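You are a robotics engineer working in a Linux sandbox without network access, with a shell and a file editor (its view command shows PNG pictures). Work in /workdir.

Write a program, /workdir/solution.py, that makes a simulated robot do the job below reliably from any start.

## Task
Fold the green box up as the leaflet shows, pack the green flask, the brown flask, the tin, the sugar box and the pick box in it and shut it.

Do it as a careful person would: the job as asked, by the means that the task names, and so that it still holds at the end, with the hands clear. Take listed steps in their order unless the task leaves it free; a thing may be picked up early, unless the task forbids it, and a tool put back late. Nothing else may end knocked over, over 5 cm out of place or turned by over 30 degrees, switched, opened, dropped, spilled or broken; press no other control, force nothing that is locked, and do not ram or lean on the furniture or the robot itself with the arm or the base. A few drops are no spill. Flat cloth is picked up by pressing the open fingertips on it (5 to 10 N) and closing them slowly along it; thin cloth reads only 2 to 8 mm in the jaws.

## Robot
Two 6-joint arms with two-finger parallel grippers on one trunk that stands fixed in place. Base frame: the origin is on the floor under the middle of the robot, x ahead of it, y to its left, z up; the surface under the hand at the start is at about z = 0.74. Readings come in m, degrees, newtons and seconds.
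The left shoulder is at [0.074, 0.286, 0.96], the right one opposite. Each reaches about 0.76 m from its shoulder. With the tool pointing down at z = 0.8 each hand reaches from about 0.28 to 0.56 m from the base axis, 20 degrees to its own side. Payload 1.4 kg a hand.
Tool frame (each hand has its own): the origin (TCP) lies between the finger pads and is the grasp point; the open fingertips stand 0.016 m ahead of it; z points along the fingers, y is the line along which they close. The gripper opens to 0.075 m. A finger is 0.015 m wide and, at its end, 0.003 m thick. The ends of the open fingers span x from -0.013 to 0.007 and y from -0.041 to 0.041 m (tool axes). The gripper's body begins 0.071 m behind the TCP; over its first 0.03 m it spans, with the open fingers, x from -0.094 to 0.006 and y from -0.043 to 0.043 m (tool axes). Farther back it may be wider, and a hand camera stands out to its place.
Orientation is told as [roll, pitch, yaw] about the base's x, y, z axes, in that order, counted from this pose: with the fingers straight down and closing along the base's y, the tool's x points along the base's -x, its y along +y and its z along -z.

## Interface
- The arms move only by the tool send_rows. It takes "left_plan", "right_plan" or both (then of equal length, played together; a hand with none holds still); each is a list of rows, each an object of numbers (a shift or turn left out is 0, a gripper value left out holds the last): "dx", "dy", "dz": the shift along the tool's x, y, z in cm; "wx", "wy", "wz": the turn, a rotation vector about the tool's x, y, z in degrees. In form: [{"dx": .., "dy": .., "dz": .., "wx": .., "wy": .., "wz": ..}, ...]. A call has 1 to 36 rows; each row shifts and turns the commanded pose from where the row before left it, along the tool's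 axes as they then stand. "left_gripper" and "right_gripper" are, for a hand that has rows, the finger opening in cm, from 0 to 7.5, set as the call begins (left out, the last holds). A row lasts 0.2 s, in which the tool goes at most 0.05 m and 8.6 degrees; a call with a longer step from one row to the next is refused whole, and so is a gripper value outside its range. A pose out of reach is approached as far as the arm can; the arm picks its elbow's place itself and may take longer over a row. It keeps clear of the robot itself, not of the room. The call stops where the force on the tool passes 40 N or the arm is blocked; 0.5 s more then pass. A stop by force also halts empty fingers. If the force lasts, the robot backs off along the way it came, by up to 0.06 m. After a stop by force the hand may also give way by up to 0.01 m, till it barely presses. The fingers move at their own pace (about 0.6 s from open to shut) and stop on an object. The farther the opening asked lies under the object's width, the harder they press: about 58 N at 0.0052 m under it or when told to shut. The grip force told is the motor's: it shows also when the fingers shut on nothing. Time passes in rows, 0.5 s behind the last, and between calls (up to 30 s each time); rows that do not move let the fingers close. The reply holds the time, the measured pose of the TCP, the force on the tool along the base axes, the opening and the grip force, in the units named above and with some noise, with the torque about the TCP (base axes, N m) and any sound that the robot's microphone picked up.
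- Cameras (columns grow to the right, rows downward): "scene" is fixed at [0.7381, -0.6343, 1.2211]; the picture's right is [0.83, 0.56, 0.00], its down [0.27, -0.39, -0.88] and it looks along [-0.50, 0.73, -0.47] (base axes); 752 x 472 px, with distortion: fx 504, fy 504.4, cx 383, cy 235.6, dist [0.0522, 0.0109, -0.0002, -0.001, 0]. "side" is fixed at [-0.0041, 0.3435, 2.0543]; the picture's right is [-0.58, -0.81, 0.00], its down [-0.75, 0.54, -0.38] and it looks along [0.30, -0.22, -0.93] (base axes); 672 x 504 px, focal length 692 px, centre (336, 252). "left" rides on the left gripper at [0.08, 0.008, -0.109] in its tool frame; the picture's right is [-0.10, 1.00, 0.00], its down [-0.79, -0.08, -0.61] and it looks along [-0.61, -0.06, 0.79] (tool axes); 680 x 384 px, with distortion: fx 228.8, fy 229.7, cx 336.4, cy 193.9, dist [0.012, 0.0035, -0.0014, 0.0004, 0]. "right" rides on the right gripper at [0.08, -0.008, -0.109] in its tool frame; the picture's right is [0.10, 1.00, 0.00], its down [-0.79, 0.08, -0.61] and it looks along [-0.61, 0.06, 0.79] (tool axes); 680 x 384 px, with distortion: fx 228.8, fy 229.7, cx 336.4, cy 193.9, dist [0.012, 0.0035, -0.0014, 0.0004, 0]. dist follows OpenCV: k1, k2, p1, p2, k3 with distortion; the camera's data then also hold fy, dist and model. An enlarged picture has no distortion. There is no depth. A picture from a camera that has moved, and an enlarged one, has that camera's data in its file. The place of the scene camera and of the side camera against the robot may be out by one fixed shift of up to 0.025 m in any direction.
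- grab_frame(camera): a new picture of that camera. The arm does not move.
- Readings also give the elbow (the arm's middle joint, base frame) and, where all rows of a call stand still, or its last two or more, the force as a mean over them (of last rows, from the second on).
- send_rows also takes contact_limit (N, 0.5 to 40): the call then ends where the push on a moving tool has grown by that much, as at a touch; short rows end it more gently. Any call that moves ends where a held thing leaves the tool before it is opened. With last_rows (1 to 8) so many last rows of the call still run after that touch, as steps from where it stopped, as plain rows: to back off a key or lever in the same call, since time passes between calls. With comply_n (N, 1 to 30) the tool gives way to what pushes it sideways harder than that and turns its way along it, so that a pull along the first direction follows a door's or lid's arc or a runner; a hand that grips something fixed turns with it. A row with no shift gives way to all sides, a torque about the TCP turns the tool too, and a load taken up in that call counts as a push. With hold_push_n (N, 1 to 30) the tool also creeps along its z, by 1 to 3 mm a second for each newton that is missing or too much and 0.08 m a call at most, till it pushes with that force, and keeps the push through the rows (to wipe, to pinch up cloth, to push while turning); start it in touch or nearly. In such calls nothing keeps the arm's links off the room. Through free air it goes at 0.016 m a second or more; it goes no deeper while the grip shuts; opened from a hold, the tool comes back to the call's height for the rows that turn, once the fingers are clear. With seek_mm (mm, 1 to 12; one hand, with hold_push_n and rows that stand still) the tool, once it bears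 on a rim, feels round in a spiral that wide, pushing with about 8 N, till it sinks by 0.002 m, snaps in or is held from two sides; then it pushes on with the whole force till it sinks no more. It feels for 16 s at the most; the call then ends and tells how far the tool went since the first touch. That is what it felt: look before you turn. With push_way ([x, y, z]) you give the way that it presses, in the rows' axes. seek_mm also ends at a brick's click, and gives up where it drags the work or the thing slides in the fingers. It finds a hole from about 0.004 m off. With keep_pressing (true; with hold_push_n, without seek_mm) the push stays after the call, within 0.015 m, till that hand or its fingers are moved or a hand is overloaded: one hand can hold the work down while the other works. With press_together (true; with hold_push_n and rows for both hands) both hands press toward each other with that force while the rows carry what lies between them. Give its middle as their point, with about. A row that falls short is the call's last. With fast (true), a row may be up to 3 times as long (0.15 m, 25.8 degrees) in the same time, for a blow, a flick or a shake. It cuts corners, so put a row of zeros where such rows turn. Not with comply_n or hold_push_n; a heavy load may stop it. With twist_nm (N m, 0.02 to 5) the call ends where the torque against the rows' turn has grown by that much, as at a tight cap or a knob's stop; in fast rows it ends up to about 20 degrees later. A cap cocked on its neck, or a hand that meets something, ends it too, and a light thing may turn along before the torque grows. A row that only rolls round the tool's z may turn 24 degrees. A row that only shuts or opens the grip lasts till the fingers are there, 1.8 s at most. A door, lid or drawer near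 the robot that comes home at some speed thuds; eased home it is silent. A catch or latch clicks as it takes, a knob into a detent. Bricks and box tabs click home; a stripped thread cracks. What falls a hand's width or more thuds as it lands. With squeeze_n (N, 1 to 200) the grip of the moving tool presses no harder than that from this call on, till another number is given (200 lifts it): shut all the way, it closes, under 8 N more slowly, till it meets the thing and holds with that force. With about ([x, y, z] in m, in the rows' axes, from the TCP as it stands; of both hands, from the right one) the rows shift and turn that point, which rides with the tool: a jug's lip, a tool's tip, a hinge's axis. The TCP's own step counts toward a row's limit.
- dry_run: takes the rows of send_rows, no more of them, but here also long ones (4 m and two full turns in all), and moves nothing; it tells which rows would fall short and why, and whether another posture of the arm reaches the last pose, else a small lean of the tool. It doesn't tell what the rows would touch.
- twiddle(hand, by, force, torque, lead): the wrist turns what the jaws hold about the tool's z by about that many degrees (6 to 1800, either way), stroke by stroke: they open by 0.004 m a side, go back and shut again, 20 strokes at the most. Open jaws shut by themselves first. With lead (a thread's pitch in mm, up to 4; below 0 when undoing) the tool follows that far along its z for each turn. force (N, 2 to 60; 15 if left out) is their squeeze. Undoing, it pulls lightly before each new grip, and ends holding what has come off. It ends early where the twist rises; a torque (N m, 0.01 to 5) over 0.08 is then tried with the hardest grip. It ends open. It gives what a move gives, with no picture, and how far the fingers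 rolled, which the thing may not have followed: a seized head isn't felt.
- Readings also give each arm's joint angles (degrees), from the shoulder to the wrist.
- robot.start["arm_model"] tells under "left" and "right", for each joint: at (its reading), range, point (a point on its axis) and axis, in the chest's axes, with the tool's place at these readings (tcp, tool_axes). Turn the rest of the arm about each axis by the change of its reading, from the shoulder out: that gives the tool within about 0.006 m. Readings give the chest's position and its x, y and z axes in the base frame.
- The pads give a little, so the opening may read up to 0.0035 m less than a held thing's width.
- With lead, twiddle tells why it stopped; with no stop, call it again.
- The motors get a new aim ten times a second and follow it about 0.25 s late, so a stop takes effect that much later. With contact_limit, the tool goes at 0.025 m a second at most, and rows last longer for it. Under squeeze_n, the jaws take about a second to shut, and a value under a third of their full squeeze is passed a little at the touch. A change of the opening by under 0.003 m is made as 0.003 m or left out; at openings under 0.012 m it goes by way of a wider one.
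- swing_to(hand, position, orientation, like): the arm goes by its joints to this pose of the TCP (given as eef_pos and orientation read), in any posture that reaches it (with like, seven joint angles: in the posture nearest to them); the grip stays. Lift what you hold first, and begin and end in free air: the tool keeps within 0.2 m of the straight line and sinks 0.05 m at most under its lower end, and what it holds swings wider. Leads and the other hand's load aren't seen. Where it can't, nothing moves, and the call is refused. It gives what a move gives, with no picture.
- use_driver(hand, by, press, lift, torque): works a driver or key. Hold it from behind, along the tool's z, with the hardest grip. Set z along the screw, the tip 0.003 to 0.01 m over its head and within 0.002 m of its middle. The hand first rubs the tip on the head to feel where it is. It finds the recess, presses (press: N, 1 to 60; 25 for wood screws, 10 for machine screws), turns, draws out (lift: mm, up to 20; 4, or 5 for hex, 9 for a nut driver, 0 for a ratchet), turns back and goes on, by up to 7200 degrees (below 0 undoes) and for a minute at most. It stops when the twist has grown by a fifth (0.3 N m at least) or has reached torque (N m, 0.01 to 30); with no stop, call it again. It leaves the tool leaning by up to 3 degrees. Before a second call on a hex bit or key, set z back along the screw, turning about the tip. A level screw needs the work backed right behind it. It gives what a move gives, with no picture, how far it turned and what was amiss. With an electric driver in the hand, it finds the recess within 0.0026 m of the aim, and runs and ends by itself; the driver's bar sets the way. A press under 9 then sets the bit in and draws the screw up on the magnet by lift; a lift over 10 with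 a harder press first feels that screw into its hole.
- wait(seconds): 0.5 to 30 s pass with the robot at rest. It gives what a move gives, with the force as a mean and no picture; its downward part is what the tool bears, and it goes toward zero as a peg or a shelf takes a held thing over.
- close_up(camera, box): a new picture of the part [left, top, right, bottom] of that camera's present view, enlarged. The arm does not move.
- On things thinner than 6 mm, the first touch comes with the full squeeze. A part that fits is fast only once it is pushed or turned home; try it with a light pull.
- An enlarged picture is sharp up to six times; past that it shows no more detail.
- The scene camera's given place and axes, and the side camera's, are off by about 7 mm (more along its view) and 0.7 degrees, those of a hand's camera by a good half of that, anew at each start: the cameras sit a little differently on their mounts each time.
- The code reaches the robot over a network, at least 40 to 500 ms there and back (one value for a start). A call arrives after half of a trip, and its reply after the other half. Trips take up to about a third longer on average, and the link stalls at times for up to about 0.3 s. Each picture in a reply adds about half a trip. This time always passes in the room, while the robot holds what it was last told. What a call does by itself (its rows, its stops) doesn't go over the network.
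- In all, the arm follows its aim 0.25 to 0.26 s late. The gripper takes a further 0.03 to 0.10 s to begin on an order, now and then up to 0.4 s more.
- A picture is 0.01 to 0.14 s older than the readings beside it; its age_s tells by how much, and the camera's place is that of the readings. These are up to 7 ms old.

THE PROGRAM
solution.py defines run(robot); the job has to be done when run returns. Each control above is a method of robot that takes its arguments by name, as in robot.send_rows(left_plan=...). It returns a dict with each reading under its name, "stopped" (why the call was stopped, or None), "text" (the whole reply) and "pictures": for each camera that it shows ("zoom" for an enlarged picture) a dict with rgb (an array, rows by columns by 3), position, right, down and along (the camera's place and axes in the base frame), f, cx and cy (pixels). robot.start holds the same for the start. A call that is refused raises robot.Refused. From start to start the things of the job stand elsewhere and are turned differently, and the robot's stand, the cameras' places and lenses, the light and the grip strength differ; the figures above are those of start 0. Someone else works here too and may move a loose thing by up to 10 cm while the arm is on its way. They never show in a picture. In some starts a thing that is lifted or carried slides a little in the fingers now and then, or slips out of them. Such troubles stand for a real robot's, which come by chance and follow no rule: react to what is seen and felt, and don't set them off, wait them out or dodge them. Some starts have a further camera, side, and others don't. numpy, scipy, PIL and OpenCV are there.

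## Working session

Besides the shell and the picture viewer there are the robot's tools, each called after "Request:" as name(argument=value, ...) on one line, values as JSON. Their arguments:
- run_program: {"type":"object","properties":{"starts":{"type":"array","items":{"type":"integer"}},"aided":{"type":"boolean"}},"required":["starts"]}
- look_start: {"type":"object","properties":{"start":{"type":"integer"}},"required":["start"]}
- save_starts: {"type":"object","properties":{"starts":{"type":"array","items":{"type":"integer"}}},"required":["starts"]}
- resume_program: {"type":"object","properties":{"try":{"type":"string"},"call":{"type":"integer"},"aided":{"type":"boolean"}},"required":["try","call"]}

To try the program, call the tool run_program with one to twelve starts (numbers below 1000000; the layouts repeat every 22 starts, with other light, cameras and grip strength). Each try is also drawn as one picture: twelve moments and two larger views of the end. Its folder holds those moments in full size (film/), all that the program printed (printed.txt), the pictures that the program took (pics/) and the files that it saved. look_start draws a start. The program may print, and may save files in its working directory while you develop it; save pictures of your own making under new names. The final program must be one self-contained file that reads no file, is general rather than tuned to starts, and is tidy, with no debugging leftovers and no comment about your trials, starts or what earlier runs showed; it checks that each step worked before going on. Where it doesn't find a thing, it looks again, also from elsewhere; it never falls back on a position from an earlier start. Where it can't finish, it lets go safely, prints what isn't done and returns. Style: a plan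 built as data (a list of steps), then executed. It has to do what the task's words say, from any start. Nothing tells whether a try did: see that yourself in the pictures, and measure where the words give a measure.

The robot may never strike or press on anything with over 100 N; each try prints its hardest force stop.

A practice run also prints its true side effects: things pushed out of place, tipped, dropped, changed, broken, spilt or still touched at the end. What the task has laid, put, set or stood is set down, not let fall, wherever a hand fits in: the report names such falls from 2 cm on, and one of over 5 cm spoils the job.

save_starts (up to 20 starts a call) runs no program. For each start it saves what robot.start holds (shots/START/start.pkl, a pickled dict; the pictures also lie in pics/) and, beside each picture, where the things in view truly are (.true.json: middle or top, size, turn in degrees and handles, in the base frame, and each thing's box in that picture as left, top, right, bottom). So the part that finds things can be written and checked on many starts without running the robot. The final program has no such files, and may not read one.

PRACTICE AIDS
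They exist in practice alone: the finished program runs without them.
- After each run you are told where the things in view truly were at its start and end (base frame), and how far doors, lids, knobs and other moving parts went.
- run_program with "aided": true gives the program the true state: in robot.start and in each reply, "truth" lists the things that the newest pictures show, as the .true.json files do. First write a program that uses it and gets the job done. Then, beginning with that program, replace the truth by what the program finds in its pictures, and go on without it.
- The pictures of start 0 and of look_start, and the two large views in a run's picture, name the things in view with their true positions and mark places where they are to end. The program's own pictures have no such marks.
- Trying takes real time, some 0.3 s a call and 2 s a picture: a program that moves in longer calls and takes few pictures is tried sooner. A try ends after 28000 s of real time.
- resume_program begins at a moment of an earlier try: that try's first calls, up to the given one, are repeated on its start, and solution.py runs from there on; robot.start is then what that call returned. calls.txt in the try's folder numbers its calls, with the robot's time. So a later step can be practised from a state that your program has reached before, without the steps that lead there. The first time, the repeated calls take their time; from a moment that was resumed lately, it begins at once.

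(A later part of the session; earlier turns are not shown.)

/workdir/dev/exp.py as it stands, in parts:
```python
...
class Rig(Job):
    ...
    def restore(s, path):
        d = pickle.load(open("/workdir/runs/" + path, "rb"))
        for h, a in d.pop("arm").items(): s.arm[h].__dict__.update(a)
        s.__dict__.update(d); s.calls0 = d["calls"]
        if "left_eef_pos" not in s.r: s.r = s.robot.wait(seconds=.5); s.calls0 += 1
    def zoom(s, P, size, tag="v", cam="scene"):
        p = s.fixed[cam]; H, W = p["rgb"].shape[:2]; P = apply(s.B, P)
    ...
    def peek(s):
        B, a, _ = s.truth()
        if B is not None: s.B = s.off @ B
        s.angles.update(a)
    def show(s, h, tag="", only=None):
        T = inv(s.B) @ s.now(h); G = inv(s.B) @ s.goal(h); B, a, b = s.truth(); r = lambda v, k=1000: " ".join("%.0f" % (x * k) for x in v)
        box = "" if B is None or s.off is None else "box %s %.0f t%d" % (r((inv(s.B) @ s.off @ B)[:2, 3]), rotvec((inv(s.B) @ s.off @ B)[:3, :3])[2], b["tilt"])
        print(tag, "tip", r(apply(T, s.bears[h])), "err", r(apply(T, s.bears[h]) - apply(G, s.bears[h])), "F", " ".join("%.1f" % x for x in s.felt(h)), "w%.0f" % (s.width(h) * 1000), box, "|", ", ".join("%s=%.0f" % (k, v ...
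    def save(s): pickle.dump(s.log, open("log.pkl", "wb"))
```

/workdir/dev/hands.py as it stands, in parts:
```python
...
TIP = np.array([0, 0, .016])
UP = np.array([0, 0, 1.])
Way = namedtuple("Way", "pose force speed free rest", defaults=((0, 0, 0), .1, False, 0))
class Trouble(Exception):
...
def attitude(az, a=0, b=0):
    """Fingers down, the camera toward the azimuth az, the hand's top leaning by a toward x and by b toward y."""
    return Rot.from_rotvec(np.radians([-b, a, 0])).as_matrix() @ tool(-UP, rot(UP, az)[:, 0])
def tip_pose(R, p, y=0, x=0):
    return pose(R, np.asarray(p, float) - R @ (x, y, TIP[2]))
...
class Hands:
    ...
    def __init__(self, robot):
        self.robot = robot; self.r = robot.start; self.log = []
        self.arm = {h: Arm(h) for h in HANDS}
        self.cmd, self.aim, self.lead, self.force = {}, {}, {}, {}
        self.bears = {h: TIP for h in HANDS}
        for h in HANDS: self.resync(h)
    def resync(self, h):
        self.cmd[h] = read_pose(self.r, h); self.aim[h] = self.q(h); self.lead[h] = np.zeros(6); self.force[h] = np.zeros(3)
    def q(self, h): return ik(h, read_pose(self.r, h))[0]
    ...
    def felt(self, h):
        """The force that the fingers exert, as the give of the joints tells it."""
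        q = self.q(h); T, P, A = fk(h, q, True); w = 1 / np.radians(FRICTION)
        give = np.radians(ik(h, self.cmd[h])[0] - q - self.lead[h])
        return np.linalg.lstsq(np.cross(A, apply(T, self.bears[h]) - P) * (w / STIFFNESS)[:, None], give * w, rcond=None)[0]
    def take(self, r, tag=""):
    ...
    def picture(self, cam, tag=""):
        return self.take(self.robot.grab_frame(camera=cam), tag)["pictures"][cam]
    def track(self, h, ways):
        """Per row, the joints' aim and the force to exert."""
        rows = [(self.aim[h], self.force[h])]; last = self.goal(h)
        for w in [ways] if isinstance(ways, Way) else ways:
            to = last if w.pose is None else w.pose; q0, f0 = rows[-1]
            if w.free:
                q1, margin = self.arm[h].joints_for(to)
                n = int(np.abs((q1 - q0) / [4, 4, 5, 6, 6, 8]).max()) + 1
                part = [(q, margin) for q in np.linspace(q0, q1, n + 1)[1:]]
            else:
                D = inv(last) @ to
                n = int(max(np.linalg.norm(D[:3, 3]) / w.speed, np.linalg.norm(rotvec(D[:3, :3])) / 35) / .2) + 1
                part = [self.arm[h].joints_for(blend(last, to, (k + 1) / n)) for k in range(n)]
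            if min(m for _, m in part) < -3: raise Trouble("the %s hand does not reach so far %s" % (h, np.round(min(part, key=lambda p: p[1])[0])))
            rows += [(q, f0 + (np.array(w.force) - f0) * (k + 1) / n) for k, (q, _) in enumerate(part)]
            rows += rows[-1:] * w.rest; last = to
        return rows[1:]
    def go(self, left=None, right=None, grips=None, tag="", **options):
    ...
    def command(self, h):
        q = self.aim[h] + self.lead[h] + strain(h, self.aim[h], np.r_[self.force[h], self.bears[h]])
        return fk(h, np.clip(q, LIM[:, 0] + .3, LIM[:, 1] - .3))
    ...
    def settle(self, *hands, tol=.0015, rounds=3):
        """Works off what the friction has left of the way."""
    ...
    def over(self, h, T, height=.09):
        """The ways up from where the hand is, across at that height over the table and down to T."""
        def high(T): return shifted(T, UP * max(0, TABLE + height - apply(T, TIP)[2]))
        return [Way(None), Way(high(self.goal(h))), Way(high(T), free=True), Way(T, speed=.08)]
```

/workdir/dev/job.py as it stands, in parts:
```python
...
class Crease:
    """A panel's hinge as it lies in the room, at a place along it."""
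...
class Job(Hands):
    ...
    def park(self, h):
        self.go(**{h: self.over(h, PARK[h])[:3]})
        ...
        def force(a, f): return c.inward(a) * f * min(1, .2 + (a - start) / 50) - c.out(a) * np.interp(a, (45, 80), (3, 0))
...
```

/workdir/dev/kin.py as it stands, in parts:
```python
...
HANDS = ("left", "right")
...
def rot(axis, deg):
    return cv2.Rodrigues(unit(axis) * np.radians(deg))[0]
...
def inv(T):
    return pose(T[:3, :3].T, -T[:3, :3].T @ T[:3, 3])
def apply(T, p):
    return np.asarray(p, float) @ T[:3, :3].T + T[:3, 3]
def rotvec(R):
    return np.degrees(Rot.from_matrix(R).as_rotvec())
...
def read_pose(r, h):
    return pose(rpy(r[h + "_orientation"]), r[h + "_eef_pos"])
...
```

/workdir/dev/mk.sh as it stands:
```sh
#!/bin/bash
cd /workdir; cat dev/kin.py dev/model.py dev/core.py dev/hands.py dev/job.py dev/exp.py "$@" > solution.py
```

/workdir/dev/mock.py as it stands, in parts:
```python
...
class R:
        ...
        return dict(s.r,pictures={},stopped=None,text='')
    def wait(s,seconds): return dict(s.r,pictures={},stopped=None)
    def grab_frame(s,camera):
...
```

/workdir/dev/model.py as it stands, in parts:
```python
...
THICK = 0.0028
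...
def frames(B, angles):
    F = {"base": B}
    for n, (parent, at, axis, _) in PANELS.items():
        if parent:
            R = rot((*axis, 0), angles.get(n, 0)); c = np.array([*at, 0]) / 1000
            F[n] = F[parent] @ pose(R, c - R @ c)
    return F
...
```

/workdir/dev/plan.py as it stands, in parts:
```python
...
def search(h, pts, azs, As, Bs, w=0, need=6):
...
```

Request:
resume_program(try="017_start0", call=26, aided=true)

```text
start 0: the program crashed; ended at 113 s after 29 calls; force stops 0; side effects: kit box lid is still touched; picture: runs/018_start0/film.png
truly, at the start (base frame, m): green box middle [0.371, 0.251, 0.741], turned -179.0 degrees; green flask middle [0.387, -0.256, 0.758], turned -86.0 degrees; green box inside top [0.371, 0.249, 0.743], turned -179.0 degrees; brown flask middle [0.311, -0.262, 0.758], turned -86.0 degrees; tin middle [0.519, -0.201, 0.757], turned -86.0 degrees; sugar box middle [0.526, -0.291, 0.758], turned -86.0 degrees; pick box middle [0.456, -0.251, 0.757], turned -86.0 degrees; green box right lid wing middle [0.251, 0.035, 0.741], turned to 0.0 degrees (shut 90.0, open 0.0); green box lid middle [0.373, 0.04, 0.741], turned to 0.0 degrees (shut 90.0, open 0.0); green box right back ear middle [0.239, 0.142, 0.741], turned to 0.0 degrees (shut 90.0, open 0.0); green box back wall middle [0.372, 0.143, 0.741], turned to -0.0 degrees (shut 90.0, open 0.0); green box lid flap middle [0.374, -0.059, 0.741], turned to 0.0 degrees (shut 90.0, open 0.0); kit goods board middle [0.418, -0.254, 0.744], turned -86.0 degrees; green box right side middle [0.238, 0.25, 0.741], turned to 0.0 degrees (shut 90.0, open 0.0); green box left lid wing middle [0.496, 0.038, 0.741], turned to 0.0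 degrees (shut 90.0, open 0.0); green box left back ear middle [0.505, 0.145, 0.741], turned to 0.0 degrees (shut 90.0, open 0.0)
truly, at the end (base frame, m): green box middle [0.376, 0.326, 0.742], turned -178.0 degrees; green flask middle [0.387, -0.256, 0.758], turned -86.0 degrees; green box inside top [0.377, 0.325, 0.743], turned -178.0 degrees; brown flask middle [0.311, -0.262, 0.758], turned -86.0 degrees; tin middle [0.519, -0.201, 0.757], turned -86.0 degrees; sugar box middle [0.526, -0.291, 0.758], turned -86.0 degrees; pick box middle [0.456, -0.251, 0.757], turned -86.0 degrees; green box lid middle [0.384, 0.115, 0.741], turned to 0.0 degrees (shut 90.0, open 0.0); green box back wall middle [0.38, 0.218, 0.741], turned to -0.0 degrees (shut 90.0, open 0.0); green box right back ear middle [0.247, 0.214, 0.742], turned to 0.4 degrees (shut 90.0, open 0.0); green box right side middle [0.243, 0.322, 0.742], turned to 0.0 degrees (shut 90.0, open 0.0); green box right lid wing middle [0.262, 0.108, 0.742], turned to 0.1 degrees (shut 90.0, open 0.0); green box lid flap middle [0.387, 0.017, 0.741], turned to 0.0 degrees (shut 90.0, open 0.0); green box left lid wing middle [0.506, 0.116, 0.742], turned to 0.1 degrees (shut 90.0, open 0.0); green box left back ear middle [0.513, 0.224, 0.742], turned to 0.7 degrees (shut 90.0, open 0.0); green box right front ear middle [0.24, 0.429, 0.742], turned to 0.1 degrees (shut 90.0, open 0.0)
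truly, parts that move: green box right lid wing turns from 90 (shut) to 0 (open) degrees: 0 at the start, 0 to 0.1 on the way, 0.1 at the end; green box lid turns from 90 (shut) to 0 (open) degrees: 0 at the start, 0 to 4.6 on the way, 0 at the end; green box right back ear turns from 90 (shut) to 0 (open) degrees: 0 at the start, 0 to 0.4 on the way, 0.4 at the end; green box back wall turns from 90 (shut) to 0 (open) degrees: -0 at the start, -0.7 to -0 on the way, -0 at the end; green box lid flap turns from 90 (shut) to 0 (open) degrees: 0 at the start, 0 to 0 on the way, 0 at the end; green box right side turns from 90 (shut) to 0 (open) degrees: 0 at the start, 0 to 0 on the way, 0 at the end; green box left lid wing turns from 90 (shut) to 0 (open) degrees: 0 at the start, 0 to 0.1 on the way, 0.1 at the end; green box left back ear turns from 90 (shut) to 0 (open) degrees: 0 at the start, 0 to 0.7 on the way, 0.7 at the end
in tip 154 -56 -2 err -5 -1 -0 F -5.8 0.0 -1.0 w75 box 0 -0 0 t0 | far=-0
lifted 8 tip 155 -56 -0 err -4 -1 -6 F -6.6 0.4 3.3 w75 box 0 -0 0 t0 | far=0
lifted 16 tip 154 -56 8 err -3 -1 -5 F -6.6 0.3 3.0 w75 box 0 -0 0 t1 | far=7
lifted 25 tip 153 -56 16 err -1 -1 -5 F -6.7 0.4 3.5 w75 box -1 0 0 t4 | far=10
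lifted 35 tip 96 -57 21 err -53 -2 -8 F -0.1 0.0 0.9 w75 box -1 1 0 t0 | far=1
lifted 45 tip 91 -57 29 err -53 -2 -7 F -0.2 -0.0 0.8 w75 box -1 1 0 t0 | far=1
free tip 164 -55 17 err -7 -0 -1 F 0.4 0.2 0.3 w75 box -1 1 0 t0 | far=1
in tip 156 -54 -1 err -4 1 0 F -4.2 -0.1 -1.2 w75 box 0 -0 0 t0 | far=1
lifted 45 tip 104 -56 27 err -40 -1 -7 F -0.5 0.0 1.4 w75 box 0 -0 0 t0 | far=0
lifted 70 tip 84 -56 39 err -40 -1 -8 F 0.2 -0.1 -0.1 w75 box 0 -0 0 t0 | far=0
lifted 90 tip 73 -55 42 err -34 0 -8 F 0.2 -0.0 0.4 w75 box 0 -0 0 t0 | far=0
free tip 166 -54 32 err 3 1 1 F -0.6 0.0 0.5 w75 box 0 -0 0 t0 | far=0
Traceback (most recent call last):
  File "solution.py", line 536, in run
    at, last = stroke(g, "left", "near", -.055, (270, -6, 0), (45,)); g.picture("left", "v"); release(g, "left", at, last, "near")
               ~~~~~~^^^^^^^^^^^^^^^^^^^^^^^^^^^^^^^^^^^^^^^^^^^^^^^
  File "solution.py", line 518, in stroke
    g.go(**{h: g.over(h, at(a0, .009, .012), .09 if a0 == 0 and g.goal(h)[2, 3] > .8 else .03)}, grips={h: .075}); g.settle(h)
    ~~~~^^^^^^^^^^^^^^^^^^^^^^^^^^^^^^^^^^^^^^^^^^^^^^^^^^^^^^^^^^^^^^^^^^^^^^^^^^^^^^^^^^^^^^^^^^^^^^^^^^^^^^^^^
  File "solution.py", line 370, in go
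    return self.send(aims, grips, tag, **options)
           ~~~~~~~~~^^^^^^^^^^^^^^^^^^^^^^^^^^^^^
  File "solution.py", line 392, in send
    raise Trouble(why)
<run_path>.Trouble: left hand out of reach, approached as far as the arm can: row 18 (row 18: the arm would meet the robot's body; short by 0.01 m and 0.0 degrees)
```

```bash
cd /workdir; ls runs; for d in runs/0{07,08,09,10,11,12,13}*; do echo "=== $d"; awk '/^def run/{f=1} f' $d/solution.py | cut -c1-260 | head -30; head -c 1500 $d/printed.txt; done 2>/dev/null | head -230
```

```text
002_start0
003_start0
004_start12
005_start19
006_start19
007_start0
008_start0
009_start0
010_start0
011_start0
012_start0
013_start0
014_start0
015_start0
016_start0
017_start0
018_start0
=== runs/007_start0
def run(robot):
    g = Rig(robot); g.begin(); g.mark("cal")
    try:
        B = g.B; h = "left"
        def P(beta, w, ua=.098, z=-.008):
            R = rot((0, -1, 0), beta) @ tool((0, 0, -1), (0, 1, 0))
            s = np.sign(R[0, 1])
            return B @ tip_pose(R, (ua, 0, z), y=-s * w / 2)
        g.swing(left=P(0, .07, z=.08), grips={h: .07}); g.move(left=P(0, .07, z=.03)); g.settle(h); g.see_flat(h)
        g.move(left=P(-2, .07, z=.006), speed=.05); g.settle(h); g.show(h, "hover"); g.mark("hover")
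        g.move(left=P(-2, .07), speed=.03); g.show(h, "press"); g.zoom("scene", apply(B, (.12, 0, .03)), .2, "v")
        for beta, w in [(-2, .064), (-2, .058), (4, .058), (10, .058), (17, .055), (25, .05), (28, .04), (28, .03), (28, .02), (28, .012), (38, .012), (45, .012)]:
            g.move(left=P(beta, w), grips={h: w}, speed=.04, turn=15); g.show(h, "%d %.3f" % (beta, w))
            if beta in (10, 25, 45) or w == .02: g.zoom("scene", apply(B, (.12, 0, .03)), .2, "v")
        g.move(left=P(0, .02), grips={h: .02}); g.show(h, "back")
        g.move(left=P(0, .07), grips={h: .07}); g.show(h, "open")
        g.move(left=P(0, .07, z=.09)); g.show(h, "up"); g.zoom("scene", apply(B, (.12, 0, .03)), .2, "v")
        for i in range(3): g.take(robot.wait(seconds=10)); g.show(h, "wait")
    finally: g.save()
B [0.3657 0.2403 0.7414]
cal left 146 191 [  0.1 -12.6  -3.2]
cal left 124 150 [-6.3 -2.1 -0.9]
cal left 110 172 [ 1.9 -2.1  0.5]
cal left 145 156 [ 2.3 -1.5  0.1]
cal right 220 249 [-6.2 -3.9 10.1]
cal right 169 222 [-4.6 -5.8 -2.6]
cal right 114 147 [-2.5  0.5 -0.4]
cal right 129 139 [-1.6  0.   1.2]
{'left': array([ 0.5, -0.9,  0.4,  1.1,  1.3,  5.3,  4.7, -7.9, -1.9, -0.2, -0.2,  3.6,  1.1,  2.6, -0.1,  0.2, -0.4]), 'right': array([  0.1,  -0.9,  -0.1,  -0.8,   1.1,   2.5,  -6.9, -10.5,   3.2,  -0. ,  -0.1,   3.6,   1. ,   0.4,   0.1,   0.1,   0.1])}
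checkpoint cal 18
cal left 99 179 [0.7 0.9 1.5]
hover l tip [129.  -0.   1.] err [-4. -0. -4.] F [6.6, -2.1, -1.3] w 69.9 0N | box [0.371, 0.251, 0.741] -179.0 t0
checkpoint hover 28
press l tip [130.  -1.  -3.] err [-3. -1.  6.] F [-0.1, -0.1, 6.9] w 69.9 0N | box [0.371, 0.251, 0.742] -179.0 t0
-2 0.064 l tip [130.  -1.  -1.] err [ 0. -1.  8.] F [8.6, -1.6, 3.2] w 64.2 1N | box [0.372, 0.251, 0.741] -179.0 t0, far side=1
-2 0.058 l tip [131.  -1.  -1.] err [ 4. -1.  8.] F [7.2, -1.3, 3.3] w 58.5 2N | box [0.37, 0.251, 0.741] -179.0 t0, far side=2
4 0.058 l tip [130.  -1.   3.] err [ 3. -1.  9.] F [6.2, -1.5, 3.3] w 58.0 0N | box [0.37, 0.251, 0.741] -179.0 t0, far side=1
10 0.058 l tip [130.  -1.   6.] err [ 3. -1.  9.] F [5.1, -1.2, 3.2] w 58.0 0N | box [0.37, 0.251, 0.741] -179.0 t0, far side=1
17 0.055 l tip [128.  -1.   9.] err [ 4. -1.  9.] F [4.1, -2.0, 2.9] w 55.1 0N | box [0.371, 0.251, 0.741] -179.0 t0, far side=1
=== runs/008_start0
def run(robot):
    g = Rig(robot); g.restore("/workdir/runs/007_start0/ck_hover.pkl")
    try:
        B = g.B; h = "left"
        def P(beta, w, ua=.089, z=-.025):
            R = rot((0, -1, 0), beta) @ tool((0, 0, -1), (0, 1, 0))
            s = np.sign(R[0, 1])
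            return B @ tip_pose(R, (ua, 0, z), y=-s * w / 2)
        g.move(left=P(-2, .075, z=.012), grips={h: .075}); g.settle(h)
        g.move(left=P(-2, .075), speed=.03); g.show(h, "press")
        g.move(left=P(-2, .067, ua=.084), grips={h: .067}); g.show(h, "close"); g.zoom("scene", apply(B, (.14, 0, .01)), .1, "v")
        for beta, w in [(1, .064), (4, .064), (7, .061), (11, .061), (17, .058), (25, .05), (28, .04), (28, .03), (28, .02), (28, .012), (38, .012), (45, .012)]:
            g.move(left=P(beta, w, ua=.086 if beta < 20 else .095), grips={h: w}, speed=.04, turn=15); g.show(h, "%d %.3f" % (beta, w))
            if beta in (4, 11, 25, 45): g.zoom("scene", apply(B, (.14, 0, .02)), .12, "v")
        g.move(left=P(0, .02, ua=.095, z=-.01), grips={h: .02}); g.show(h, "back")
        g.move(left=P(0, .07, z=-.01), grips={h: .07}); g.show(h, "open")
        g.move(left=P(0, .07, z=.09)); g.show(h, "up"); g.zoom("scene", apply(B, (.12, 0, .03)), .2, "v")
        for i in range(2): g.take(robot.wait(seconds=10)); g.show(h, "wait")
    finally: g.save()
press l tip [123.   2.  -4.] err [-4.  2. 23.] F [-6.1, -0.1, 12.1] w 74.6 0N | box [0.37, 0.251, 0.742] -179.0 t0
close l tip [125.   0.  -1.] err [ 7. -0. 25.] F [6.2, -1.5, 9.1] w 67.6 5N | box [0.369, 0.251, 0.741] -179.0 t0, far side=2
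1 0.064 l tip [126.   0.   0.] err [ 7. -0. 25.] F [6.0, -1.0, 9.3] w 65.0 2N | box [0.369, 0.251, 0.741] -179.0 t0, far side=5
4 0.064 l tip [125.  -0.   2.] err [ 7. -0. 25.] F [3.8, -0.3, 8.7] w 64.5 0N | box [0.369, 0.251, 0.741] -179.0 t0, far side=1
7 0.061 l tip [124.   0.   4.] err [ 7. -0. 25.] F [3.7, -1.6, 9.8] w 61.4 0N | box [0.369, 0.251, 0.741] -179.0 t0, far side=1
11 0.061 l tip [124.   0.   6.] err [ 7. -0. 25.] F [2.2, -0.8, 11.0] w 61.4 0N | box [0.369, 0.251, 0.741] -179.0 t0, far side=1
17 0.058 l tip [122.   0.   9.] err [ 8.  0. 25.] F [-0.5, -0.6, 11.0] w 58.5 0N | box [0.37, 0.251, 0.741] -179.0 t0, far side=1
25 0.050 l tip [125.   1.  12.] err [ 7.  0. 26.] F [-1.1, -0.2, 10.1] w 50.2 0N | box [0.376, 0.251, 0.742] -179.0 t0, far side=1
28 0.040 l tip [127.  -0.  11.] err [13. -1. 26.] F [-1.7, -0.3, 9.9] w 40.3 0N | box [0.381, 0.251, 0.741] -179.0 t0, far side=1
28 0.030 l tip [125.  -2.   9.] err [16. -2. 26.] F [-0.6, -1.0, 8.7] w 29.9 0N | box [0.381, 0.251, 0.741] -179.0 t0, far side=1
28 0.020 l tip [124.  -3.   7.] err [18. -3. 26.] F [-0.2, -0.6, 7.3] w 19.8 0N | box [0.381, 0.251, 0.741] -179.0 t0, far side=1
28 0.012 l tip [121.  -2.   5.] err [20. -3. 26.] F [0.7, -0.8, 6.5] w 11.7 0N | box [0.381, 0=== runs/009_start0
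def run(robot):
    g = Rig(robot); g.restore("/workdir/runs/007_start0/ck_hover.pkl")
    try:
        B = g.B; h = "left"
        def P(beta, w, ua=.089, z=-.025):
            R = rot((0, -1, 0), beta) @ tool((0, 0, -1), (0, 1, 0))
            s = np.sign(R[0, 1])
            return B @ tip_pose(R, (ua, 0, z), y=-s * w / 2)
        g.move(left=P(-3, .075, z=.012), grips={h: .075}); g.settle(h)
        g.move(left=P(-3, .075), speed=.03); g.show(h, "press")
        g.move(left=[P(-3, .07, ua=.085), P(-3, .069, ua=.085), P(10, .066, ua=.085), P(22, .058, ua=.085)], grips={h: .055}, squeeze_n=5, turn=20); g.show(h, "close"); g.zoom("scene", apply(B, (.14, 0, .01)), .12, "v")
        for beta, w in [(28, .045), (28, .03), (28, .02), (28, .012), (38, .012), (45, .012)]:
            g.move(left=P(beta, w, ua=.088), grips={h: w}, speed=.04, turn=15); g.show(h, "%d %.3f" % (beta, w))
            if w in (.045, .02) or beta == 45: g.zoom("scene", apply(B, (.12, 0, .02)), .14, "v")
        g.move(left=P(0, .02, ua=.095, z=-.01), grips={h: .02}); g.show(h, "back")
        g.move(left=P(0, .07, z=-.01), grips={h: .07}); g.show(h, "open")
        g.move(left=P(0, .07, z=.09)); g.show(h, "up"); g.zoom("scene", apply(B, (.12, 0, .03)), .2, "v")
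        for i in range(2): g.take(robot.wait(seconds=10)); g.show(h, "wait")
    finally: g.save()
press l tip [125.  -0.  -4.] err [-1. -0. 23.] F [-4.0, -0.1, 12.1] w 74.6 0N | box [0.371, 0.251, 0.741] -179.0 t0
close l tip [121.   0.  11.] err [ 9. -0. 25.] F [-1.2, -1.7, 13.3] w 55.9 0N | box [0.372, 0.251, 0.741] -179.0 t0
28 0.045 l tip [120.   0.  12.] err [11. -0. 26.] F [-1.8, -0.6, 8.9] w 43.4 0N | box [0.377, 0.252, 0.741] -180.0 t0
28 0.030 l tip [118.  -1.  10.] err [16. -1. 27.] F [-0.4, -0.5, 6.7] w 30.7 0N | box [0.378, 0.252, 0.741] -180.0 t0
28 0.020 l tip [116.  -2.   7.] err [18. -2. 27.] F [0.7, -0.3, 6.8] w 21.3 0N | box [0.378, 0.252, 0.741] -180.0 t0
28 0.012 l tip [114.  -3.   5.] err [20. -3. 26.] F [0.9, 1.1, 5.9] w 12.0 0N | box [0.378, 0.252, 0.741] -180.0 t0
38 0.012 l tip [114.  -2.   6.] err [20. -2. 26.] F [-2.1, -0.9, 12.8] w 11.7 0N | box [0.379, 0.252, 0.741] -180.0 t0
45 0.012 l tip [113.  -3.   7.] err [20. -3. 26.] F [-1.1, -0.4, 9.9] w 11.7 0N | box [0.379, 0.252, 0.741] -180.0 t0
back l tip [126.  -2.  -0.] err [20. -2. 10.] F [-4.6, 0.4, 4.5] w 19.5 0N | box [0.386, 0.252, 0.741] 180.0 t0
open l tip [137.  -2.   0.] err [12. -2. 10.] F [-5.2, -0.4, 4.2] w 69.7 0N | box [0.381, 0.252, 0.741] -180.0 t0
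up l tip [125.   1.  88.] err [ 1.  1. -2.] F [-0.3, -1.6, -2.5] w 69.7 0N | box [0.381, 0.252, 0.742] -180.0 t0
wait l tip [125.   2.  90.] err [ 1.  1. -0.] F [1.5, -0.2, -2.7] w 69.7 0N | box [0.381, 0.252, 0.742] -180.0 t0
wait l tip [126.   2.  91.] err [2. 2. 1.] F [1.0, -0.3, -2.5] w 69.7 0N | box [0.381, 0.252, 0.742] -180.0 t=== runs/010_start0
def run(robot):
    g = Rig(robot); g.restore("/workdir/runs/007_start0/ck_hover.pkl")
    try:
        B = g.B; h = "left"; off = B @ inv(true_B(g))
        def P(beta, w, ua=.090, z=.0014):
            R = rot((0, -1, 0), beta) @ tool((0, 0, -1), (0, 1, 0))
            s = np.sign(R[0, 1])
            return B @ tip_pose(R, (ua, 0, z), y=-s * w / 2)
        def down(f, y): return {h: np.r_[0, 0, -f, 0, y * np.sign(tool((0, 0, -1), (0, 1, 0))[0, 1]), .016]}
        for sq, f in ((4, 10), (7, 14), (12, 20)):
            g.move(left=P(-2.5, .075, z=.012), grips={h: .075}, loads=down(0, 0)); g.settle(h)
            g.move(left=P(-2.5, .075), speed=.03); g.move(loads=down(f, -.02), hold=3); g.show(h, "press")
            g.move(left=P(-2.5, .069), grips={h: .055}, squeeze_n=sq, hold=2, loads=down(f, -.03)); g.show(h, "close")
            g.move(left=[P(10, .066), P(22, .058)], turn=20, loads=down(f, -.03)); g.show(h, "roll"); g.zoom("scene", apply(B, (.14, 0, .01)), .12, "v")
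            if angle(g, "far side") > 10: break
            g.move(left=P(0, .075, z=.02), loads=down(0, 0), grips={h: .075}); B = off @ true_B(g)
        for beta, w in [(28, .045), (28, .03), (28, .02), (28, .012), (38, .012), (45, .012)]:
            g.move(left=P(beta, w, ua=.094), grips={h: w}, speed=.04, turn=15, loads=down(6, -w / 2), squeeze_n=20); g.show(h, "%d %.3f" % (beta, w))
            if w in (.045, .02) or beta == 45: g.zoom("scene", apply(B, (.12, 0, .02)), .14, "v")
        g.move(left=P(0, .02, ua=.095), grips={h: .02}); g.show(h, "back")
        g.move(left=P(0, .075), grips={h: .075}, loads=down(0, 0)); g.show(h, "open")
        g.move(left=P(0, .075, z=.09)); g.show(h, "up"); g.zoom("scene", apply(B, (.12, 0, .03)), .2, "v")
        for i in range(2): g.take(robot.wait(seconds=10)); g.show(h, "wait")
    finally: g.save()
Traceback (most recent call last):
  File "solution.py", line 439, in run
    B = g.B; h = "left"; off = B @ inv(true_B(g))
                                       ~~~~~~^^^
  File "solution.py", line 434, in true_B
    b = [t for t in g.log[-1]["truth"] if t["name"] == "green box"][0]
                    ~~~~~^^^^
IndexError: list index out of range
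=== runs/011_start0
def run(robot):
    g = Rig(robot); g.restore("/workdir/runs/007_start0/ck_hover.pkl")
    try:
        B = g.B; h = "left"; off = B @ inv(true_B(g))
        def P(beta, w, ua=.090, z=.0014):
            R = rot((0, -1, 0), beta) @ tool((0, 0, -1), (0, 1, 0))
            s = np.sign(R[0, 1])
            return B @ tip_pose(R, (ua, 0, z), y=-s * w / 2)
        def down(f, y): return {h: np.r_[0, 0, -f, 0, y * np.sign(tool((0, 0, -1), (0, 1, 0))[0, 1]), .016]}
        for sq, f in ((4, 10), (7, 14), (12, 20)):
            g.move(left=P(-2.5, .075, z=.012), grips={h: .075}, loads=down(0, 0)); g.settle(h)
            g.move(left=P(-2.5, .075), speed=.03); g.move(loads=down(f, -.02), hold=3); g.show(h, "press")
            g.move(left=P(-2.5, .069), grips={h: .055}, squeeze_n=sq, hold=2, loads=down(f, -.03)); g.show(h, "close")
            g.move(left=[P(10, .066), P(22, .058)], turn=20, loads=down(f, -.03)); g.show(h, "roll"); g.zoom("scene", apply(B, (.14, 0, .01)), .12, "v")
            if angle(g, "far side") > 10: break
            g.move(left=P(0, .075, z=.02), loads=down(0, 0), grips={h: .075}); B = off @ true_B(g)
        for beta, w in [(28, .045), (28, .03), (28, .02), (28, .012), (38, .012), (45, .012)]:
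            g.move(left=P(beta, w, ua=.094), grips={h: w}, speed=.04, turn=15, loads=down(6, -w / 2), squeeze_n=20); g.show(h, "%d %.3f" % (beta, w))
            if w in (.045, .02) or beta == 45: g.zoom("scene", apply(B, (.12, 0, .02)), .14, "v")
        g.move(left=P(0, .02, ua=.095), grips={h: .02}); g.show(h, "back")
        g.move(left=P(0, .075), grips={h: .075}, loads=down(0, 0)); g.show(h, "open")
        g.move(left=P(0, .075, z=.09)); g.show(h, "up"); g.zoom("scene", apply(B, (.12, 0, .03)), .2, "v")
        for i in range(2): g.take(robot.wait(seconds=10)); g.show(h, "wait")
    finally: g.save()
press l tip [124.   1.  -4.] err [-3.  1. -3.] F [2.0, -1.4, 15.1] w 74.6 0N | box [0.371, 0.251, 0.741] -179.0 t0
close l tip [127.  -1.  -2.] err [ 2. -1. -2.] F [7.5, -0.6, 8.3] w 66.8 6N | box [0.371, 0.251, 0.741] -179.0 t0
roll l tip [118.  -2.  10.] err [ 1. -2. -2.] F [5.2, 0.3, 5.7] w 55.1 0N | box [0.371, 0.251, 0.741] -179.0 t0
press l tip [123.  -1.  -5.] err [-2. -0. -4.] F [0.9, -1.6, 18.0] w 74.6 0N | box [0.369, 0.25, 0.742] -179.0 t0
close l tip [125.  -2.  -3.] err [ 2. -1. -3.] F [5.7, -0.7, 11.7] w 67.1 9N | box [0.369, 0.25, 0.741] -179.0 t0, far side=1
roll l tip [114.  -5.   9.] err [-1. -3. -3.] F [5.5, -0.8, 10.6] w 54.6 0N | box [0.369, 0.25, 0.741] -179.0 t0
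press l tip [121.  -1.  -6.] err [-3. -0. -5.] F [-2.9, -0.7, 22.7] w 74.6 0N | box [0.368, 0.25, 0.742] -179.0 t0
close l tip [123.  -2.  -4.] err [ 1. -1. -4.] F [3.0, -1.4, 16.2] w 69.2 15N | box [0.369, 0.25, 0.741] -179.0 t0, far side=1
roll l tip [112.  -4.   7.] err [-2. -3. -5.] F [4.6, 1.0, 13.2] w 56.4 0N | box [0.366, 0.25, 0.741] -179.0 t0, far side=10
28 0.045 l tip [112.  -4.  12.] err [ 1. -3.  0.] F [4.7, -0.5, 4.6] w 46.0 0N | box [0.366, 0.25, 0.741] -179.0 t0, far side=10
28 0.030 l tip [107.  -3.  10.] err [ 3. -2.  1.] F [4.2, -1.6, 1.4] w 33.0 0N | box [0.366, 0.25, 0.741] -179.0 t0, far side=10
28 0.020 l tip [101.  -3.   6.] err [ 1. -2.  0.] F [5.0, -0.3, 2.3] w 19.8 0N | box [0.366, 0.25, 0.741] -179.0 t0, far side=10
28 0.012 l tip [98. -3.  5.] err [ 2. -2.  0.] F [4.=== runs/012_start0
def run(robot):
    g = Rig(robot); g.restore("/workdir/runs/007_start0/ck_hover.pkl")
    try:
        B = g.B; h = "left"; off = B @ inv(true_B(g))
        R0 = tool((0, 0, -1), (0, 1, 0)); s = np.sign(R0[0, 1])
        def P(beta, w, ua=.090, z=.0014):
            return B @ tip_pose(rot((0, -1, 0), beta) @ R0, (ua, 0, z), y=-s * w / 2)
        def down(f, y): return {h: np.r_[0, 0, -f, 0, y * s, .016]}
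        g.move(left=P(-2.5, .075, z=.012), grips={h: .075}, loads=down(0, 0)); g.settle(h)
        g.move(left=P(-3, .075), speed=.03); g.move(loads=down(22, -.015), hold=3); g.show(h, "press")
        g.move(left=P(-3, .069), grips={h: .055}, squeeze_n=13, hold=2, loads=down(22, -.02)); g.show(h, "close")
        for b in (0, 3, 6, 9, 12, 15, 18):
            g.move(left=P(b, .069), turn=20, hold=0, loads={h: np.r_[0, 0, -22, 0, -.036 * s, .016]}); g.show(h, "roll %d" % b)
            if g.r["left_gripper_width"] < .06: break
        g.move(left=P(b, .069, z=.012), loads=down(0, 0), grips={h: .075}); g.show(h, "off")
        B = off @ true_B(g)
        g.move(left=[P(0, .075, z=.015), P(-2, .075, z=.003)]); g.move(loads=down(18, -.036), hold=2); g.show(h, "press2")
        g.move(left=P(-2, .069), grips={h: .0}, squeeze_n=9, hold=2); g.show(h, "close2")
        for b in (5, 12, 20, 28, 20, 10, 0):
            g.move(left=P(b, min(.069, g.r["left_gripper_width"])), turn=20, hold=0); g.show(h, "roll %d" % b)
        g.zoom("scene", apply(B, (.12, 0, .02)), .2, "v")
        g.mark("s2")
    finally: g.save()
press l tip [127.  -1.  -6.] err [-0. -1. -5.] F [-7.2, 0.9, 22.7] w 74.6 0N | box [0.371, 0.251, 0.741] -179.0 t0
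close l tip [127.  -2.  -4.] err [ 3. -2. -4.] F [3.7, -0.8, 19.1] w 65.0 15N | box [0.372, 0.251, 0.741] -179.0 t0, far side=1
roll 0 l tip [127.  -2.  -3.] err [ 2. -2. -4.] F [4.6, -0.5, 18.6] w 64.7 14N | box [0.372, 0.251, 0.741] -179.0 t0, far side=4
roll 3 l tip [127.  -3.  -1.] err [ 2. -2. -4.] F [5.1, -0.3, 18.7] w 64.7 14N | box [0.372, 0.251, 0.741] -179.0 t0, far side=8
roll 6 l tip [126.  -3.   1.] err [ 1. -2. -4.] F [5.5, -0.8, 18.2] w 64.5 12N | box [0.372, 0.251, 0.741] -179.0 t0, far side=11
roll 9 l tip [124.  -3.   2.] err [ 0. -2. -5.] F [5.8, 0.5, 17.9] w 64.2 11N | box [0.372, 0.251, 0.741] -179.0 t0, far side=15
roll 12 l tip [122.  -3.   3.] err [-1. -2. -5.] F [5.1, 0.3, 16.2] w 64.0 10N | box [0.372, 0.251, 0.741] -179.0 t0, far side=19
roll 15 l tip [120.  -3.   4.] err [-3. -2. -6.] F [4.1, 0.5, 16.0] w 56.7 0N | box [0.37, 0.251, 0.741] -179.0 t0, far side=4
off l tip [123.   0.  18.] err [-0.  0. -3.] F [-1.4, 1.3, -2.7] w 74.9 0N | box [0.366, 0.251, 0.741] -179.0 t0, far side=4
press2 l tip [121.  -1.  -5.] err [-1. -1. -7.] F [-4.0, 0.4, 16.7] w 74.9 0N | box [0.366, 0.251, 0.741] -179.0 t0, far side=4
close2 l tip [121.  -2.  -3.] err [ 1. -2. -3.] F [6.6, -1.1, 15.8] w 70.7 7N | box [0.367, 0.251, 0.741] -179.0 t0, far side=5
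roll 5 l tip [119.  -4.   1.] err [ 0. -3. -3.] F [4.9, -0.9, 14.8] w 70.2 6N | box [0.367, 0.251, 0.7=== runs/013_start0
def run(robot):
    g = Rig(robot); g.restore("/workdir/runs/007_start0/ck_hover.pkl")
    try:
        B = g.B; h = "left"; off = B @ inv(true_B(g))
        R0 = tool((0, 0, -1), (0, 1, 0)); s = np.sign(R0[0, 1]); H = .1064; L = .053
        def P(beta, w, a, z=.0014):
            return B @ tip_pose(rot((0, -1, 0), beta) @ R0, (H - a, 0, z), y=-s * w / 2)
        def down(f, y): return {h: np.r_[0, 0, -f, 0, y * s, .016]}
        for a, beta, sq, f in ((.007, 32, 20, 26), (.009, 42, 16, 20), (.009, 30, 14, 16)):
            B = off @ true_B(g); th = angle(g, "far side"); w = a + L * np.cos(np.radians(th)); wo = min(.075, w + .009)
            g.move(left=P(-2, wo, a, z=.012), grips={h: wo}, loads=down(0, 0)); g.settle(h)
            g.move(left=P(-2, wo, a), speed=.03); g.move(loads=down(f, -.012 if th < 5 else -wo / 2), hold=1); g.show(h, "press")
            g.move(left=P(-2, w, a), grips={h: 0}, squeeze_n=sq, hold=1); g.show(h, "close"); w = g.r["left_gripper_width"]
            g.move(left=[P(b, w, a) for b in np.linspace(0, beta, 4)[1:]], turn=35, hold=0, loads=down(f, -w / 2), ramp=1); g.show(h, "roll")
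            g.zoom("scene", apply(B, (.12, 0, .02)), .2, "v")
            g.move(left=P(beta, .075, a, z=.006), loads=down(0, 0), grips={h: .075}); g.show(h, "off")
            g.move(left=P(0, .075, a, z=.012)); g.show(h, "back")
```

```bash
cd /workdir && tail -n +12 runs/012_start0/printed.txt | cut -c1-150 | head -12; echo; cut -c1-150 runs/013_start0/printed.txt | head -24; echo; tail -n +13 runs/011_start0/printed.txt | cut -c1-150| head -3
```

```text
roll 5 l tip [119.  -4.   1.] err [ 0. -3. -3.] F [4.9, -0.9, 14.8] w 70.2 6N | box [0.367, 0.251, 0.741] -179.0 t0, far side=11
roll 12 l tip [114.  -4.   4.] err [-5. -4. -5.] F [3.8, -0.7, 14.2] w 55.9 0N | box [0.366, 0.251, 0.741] -179.0 t0, far side=5
roll 20 l tip [102.  -4.   4.] err [-9. -4. -7.] F [2.4, -0.8, 13.9] w 32.8 0N | box [0.367, 0.251, 0.741] -179.0 t0, far side=5
roll 28 l tip [91. -5.  0.] err [-8. -4. -9.] F [3.3, -0.7, 8.3] w 4.7 0N | box [0.368, 0.251, 0.741] -179.0 t0, far side=5
roll 20 l tip [89. -2. -3.] err [ 1. -2. -5.] F [-3.6, -0.9, 16.7] w 0.0 25N | box [0.368, 0.251, 0.741] -179.0 t0, far side=5
roll 10 l tip [90. -2. -3.] err [ 5. -2. -4.] F [-3.5, -0.9, 17.6] w 0.0 25N | box [0.368, 0.251, 0.741] -179.0 t0, far side=5
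roll 0 l tip [91. -2. -3.] err [ 6. -2. -4.] F [-5.4, -0.8, 18.1] w 0.0 25N | box [0.368, 0.251, 0.741] -179.0 t0, far side=5
checkpoint s2 53

press l tip [127.  -1.  -8.] err [-7. -1. -9.] F [1.2, -0.2, 27.9] w 69.9 0N | box [0.371, 0.251, 0.741] -179.0 t0
close l tip [125.  -2.  -7.] err [-4. -2. -7.] F [6.2, -1.1, 20.8] w 64.2 17N | box [0.372, 0.251, 0.741] -179.0 t0, far side=1
roll l tip [104.  -4.  -0.] err [-22.  -3. -18.] F [1.7, -1.6, 17.6] w 17.9 0N | box [0.369, 0.251, 0.741] -179.0 t0, far side=14
off l tip [134.  -3.  31.] err [ 3. -3.  5.] F [-2.0, 0.0, -1.1] w 74.4 0N | box [0.357, 0.25, 0.742] -179.0 t0, far side=14
back l tip [138.   0.  13.] err [1. 1. 1.] F [-7.8, 0.4, 1.2] w 74.4 0N | box [0.357, 0.25, 0.742] -179.0 t0, far side=14
press l tip [115.  -2.  -5.] err [-3. -1. -6.] F [-0.8, 0.2, 21.5] w 68.4 0N | box [0.356, 0.25, 0.741] -178.0 t0, far side=14
close l tip [116.  -3.  -3.] err [ 2. -2. -4.] F [1.3, -0.5, 16.5] w 51.2 10N | box [0.354, 0.249, 0.741] -179.0 t0, far side=16
roll l tip [90. -4.  8.] err [-12.  -3. -10.] F [-3.0, 0.1, 27.4] w 45.2 17N | box [0.342, 0.25, 0.741] -180.0 t0, far side=58
off l tip [115.   0.  35.] err [3. 1. 4.] F [-0.9, -1.2, -2.8] w 74.9 0N | box [0.34, 0.251, 0.742] -180.0 t0, far side=25
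back l tip [123.  -0.  12.] err [2. 1. 0.] F [-6.0, 0.7, 0.6] w 74.9 0N | box [0.342, 0.251, 0.742] -180.0 t0, far side=24
press l tip [98. -2. -5.] err [-4. -0. -5.] F [-2.0, 1.2, 18.0] w 65.8 0N | box [0.342, 0.251, 0.742] -180.0 t0, far side=24
close l tip [97. -2. -3.] err [ 0. -0. -3.] F [5.0, 1.1, 8.7] w 58.5 8N | box [0.343, 0.251, 0.742] -180.0 t0, far side=25
roll l tip [85. -5. 10.] err [-8. -3. -6.] F [4.4, 0.1, 11.4] w 43.2 11N | box [0.333, 0.251, 0.741] 179.0 t0, far side=58
off l tip [106.  -3.  28.] err [ 5. -1.  3.] F [-0.9, -1.8, -3.4] w 74.9 0N | box [0.329, 0.25, 0.742] 180.0 t0, far side=27
back l tip [110.  -2.  12.] err [4. 0. 0.] F [-4.8, 0.4, 0.7] w 74.9 0N | box [0.329, 0.25, 0.742] 180.0 t0, far side=26
checkpoint s2 57
shut 0.050 l tip [83. -1.  2.] err [-3.  2. -4.] F [6.5, -0.2, -1.8] w 50.2 0N | box [0.323, 0.249, 0.742] -180.0 t0, far side=26
shut 0.035 l tip [83. -2.  7.] err [4. 0. 1.] F [6.5, -0.6, -0.1] w 36.1 0N | box [0.317, 0.249, 0.741] -180.0 t0, far side=27
STOP  stopped in row 3 (left hand): the held thing left the tool; the commanded pose is now the measured one
shut 0.020 l tip [80. -2. 20.] err [ 9.  0. 14.] F [0.0, -0.2, 2.5] w 19.5 12N | box [0.315, 0.248, 0.741] 180.0 t0, far side=45
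shut 0.010 l tip [75. -1. 27.] err [ 9.  1. 21.] F [3.0, -0.9, 6.2] w 12.2 22N | box [0.315, 0.248, 0.741] 180.0 t0, far side=58
shut 0.000 l tip [71. -2. 30.] err [ 9.  0. 24.] F [3.3, -1.2, 8.8] w 9.6 31N | box [0.315, 0.248, 0.741] 180.0 t0, far side=65
fold 90 l tip [56.  1. 36.] err [-8.  3. 16.] F [-5.8, 0.4, 4.5] w 2.3 58N | box [0.316, 0.248, 0.742] 180.0 t0, far side=86
free l tip [79.  1. 33.] err [10.  3.  8.] F [-8.2, 0.8, 1.4] w 50.2 0N | box [0.301, 0.246, 0.742] -179.0 t0, far side=41

28 0.012 l tip [98. -3.  5.] err [ 2. -2.  0.] F [4.3, -1.2, 2.8] w 10.7 0N | box [0.365, 0.25, 0.741] -179.0 t0, far side=10
38 0.012 l tip [95. -3.  4.] err [-1. -2. -1.] F [-0.3, 0.1, 11.0] w 10.7 0N | box [0.364, 0.25, 0.741] -179.0 t0, far side=10
45 0.012 l tip [94. -3.  5.] err [-1. -2. -0.] F [0.0, -0.8, 10.3] w 10.7 0N | box [0.364, 0.25, 0.741] -179.0 t0, far side=10
```

```bash
cd /workdir && python3 - <<'E'
s=open('dev/hands.py').read()
s=s.replace('''Way = namedtuple("Way", "pose force speed free rest", defaults=((0, 0, 0), .1, False, 0))''','''Way = namedtuple("Way", "pose force speed free rest at", defaults=((0, 0, 0), .1, False, 0, TIP))''')
s=s.replace('''        self.bears = {h: TIP for h in HANDS}\n''','')
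s=s.replace('''self.force[h] = np.zeros(3)''','''self.force[h] = np.r_[0, 0, 0, TIP]''')
s=s.replace('''apply(T, self.bears[h])''','''apply(T, self.force[h][3:])''')
s=s.replace('''(np.array(w.force) - f0)''','''(np.r_[w.force, w.at] - f0)''')
s=s.replace('''np.r_[self.force[h], self.bears[h]]''','''self.force[h]''')
open('dev/hands.py','w').write(s)
s=open('dev/exp.py').read()
s=s.replace("s.bears[h]","s.force[h][3:]")
s=s.replace('''s.calls0 = d["calls"]\n''','''s.calls0 = d["calls"]\n        s.force = {h: np.r_[f, TIP][:6] for h, f in s.force.items()}\n''')
open('dev/exp.py','w').write(s)
E
cat > dev/e4.py <<'E'
def pinch(g, h, name, along, att, peak=36, press=22, over=.001, length=None):
    c = Crease(frames(g.B, g.angles), name, along); R = g.B[:3, :3] @ attitude(*att); L = length or c.length
    s = np.sign(R[:, 1] @ c.flat); w = L + over; wide = min(.075, w + .022)
    def at(roll, z=0): return tip_pose(rot(c.axis, roll) @ R, c.at - c.flat * .003 + UP * (THICK / 2 + z), -s * (w + .002) / 2)
    def bear(k, w): return (0, -s * k * w / 2, TIP[2])
    g.go(**{h: g.over(h, at(-2.3, .012))}, grips={h: wide}); g.settle(h)
    g.go(**{h: [Way(at(-2.3), speed=.03), Way(None, -press * UP, rest=1, at=bear(.35, wide))]}); g.show(h, "press", [name])
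    g.go(**{h: Way(None, -press * UP, at=bear(.6, w))}, grips={h: w}); g.show(h, "close %.0f" % g.r[h + "_gripper_force"], [name])
    g.go(**{h: [Way(at(r), -press * UP, at=bear(1, w)) for r in np.linspace(0, peak, 7)]}); g.show(h, "roll %.0f" % g.r[h + "_gripper_force"], [name])
    g.go(**{h: [Way(at(peak, .004), at=bear(1, w))]})
    g.go(**{h: [Way(at(peak, .01)), Way(at(peak / 2, .03)), Way(at(0, .04))]}, grips={h: .075}); g.show(h, "off", [name]); g.peek()
def probe(g, h, att, y):
    T0 = read_pose(g.r, h); rows = []
    for x in [.3] + list(np.arange(.27, .16, -.005)):
        T = tip_pose(attitude(*att), (x, y, .74)); D = inv(T0) @ T; T0 = T
        rows.append(dict(zip(("dx", "dy", "dz", "wx", "wy", "wz"), map(float, [*D[:3, 3] * 100, *rotvec(D[:3, :3])]))))
    r = g.robot.dry_run(**{h + "_plan": rows}); g.calls0 += 1
    import re
    m = re.search(r"row (\d+)[^;]*", r["text"]); print("probe", att, y, "x=%.3f" % (.28 - .005 * int(m.group(1))) if m else "", m.group(0)[:70] if m else r["text"][:100])
def run(robot):
    g = Rig(robot)
    try:
        g.restore("017_start0/ck_cal.pkl")
        g.park("right"); g.picture("side"); g.peek()
        pinch(g, "left", "far", 0, (270, 0, 0)); g.picture("left", "v")
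        pinch(g, "left", "inner", 0, (180, 0, 0), length=.0502); g.picture("left", "v"); g.show("left")
        g.go(Way(tip_pose(attitude(270), (.3, .35, .85)), free=True))
        for att, y in (((270, 0, 0), .36), ((270, 8, 0), .36), ((270, -6, 0), .36), ((270, 0, 0), .28), ((270, 0, 0), .44), ((90, 0, 0), .36), ((180, 0, 0), .36), ((270, 0, 15), .36), ((270, 0, -15), .36)): probe(g, "left", att, y)
    finally: g.save()
E
cat >> dev/mock.py <<'E'
E
sed -i 's/    def wait(s,seconds)/    def dry_run(s,**a): return dict(text="")\n    def wait(s,seconds)/' dev/mock.py
dev/mk.sh dev/e4.py && python3 dev/mock.py runs/017_start0 26
```

```text
mock calls 19 rows 130 cpu 0 | last: ['probe (270, 0, -15) 0.36  ']
```

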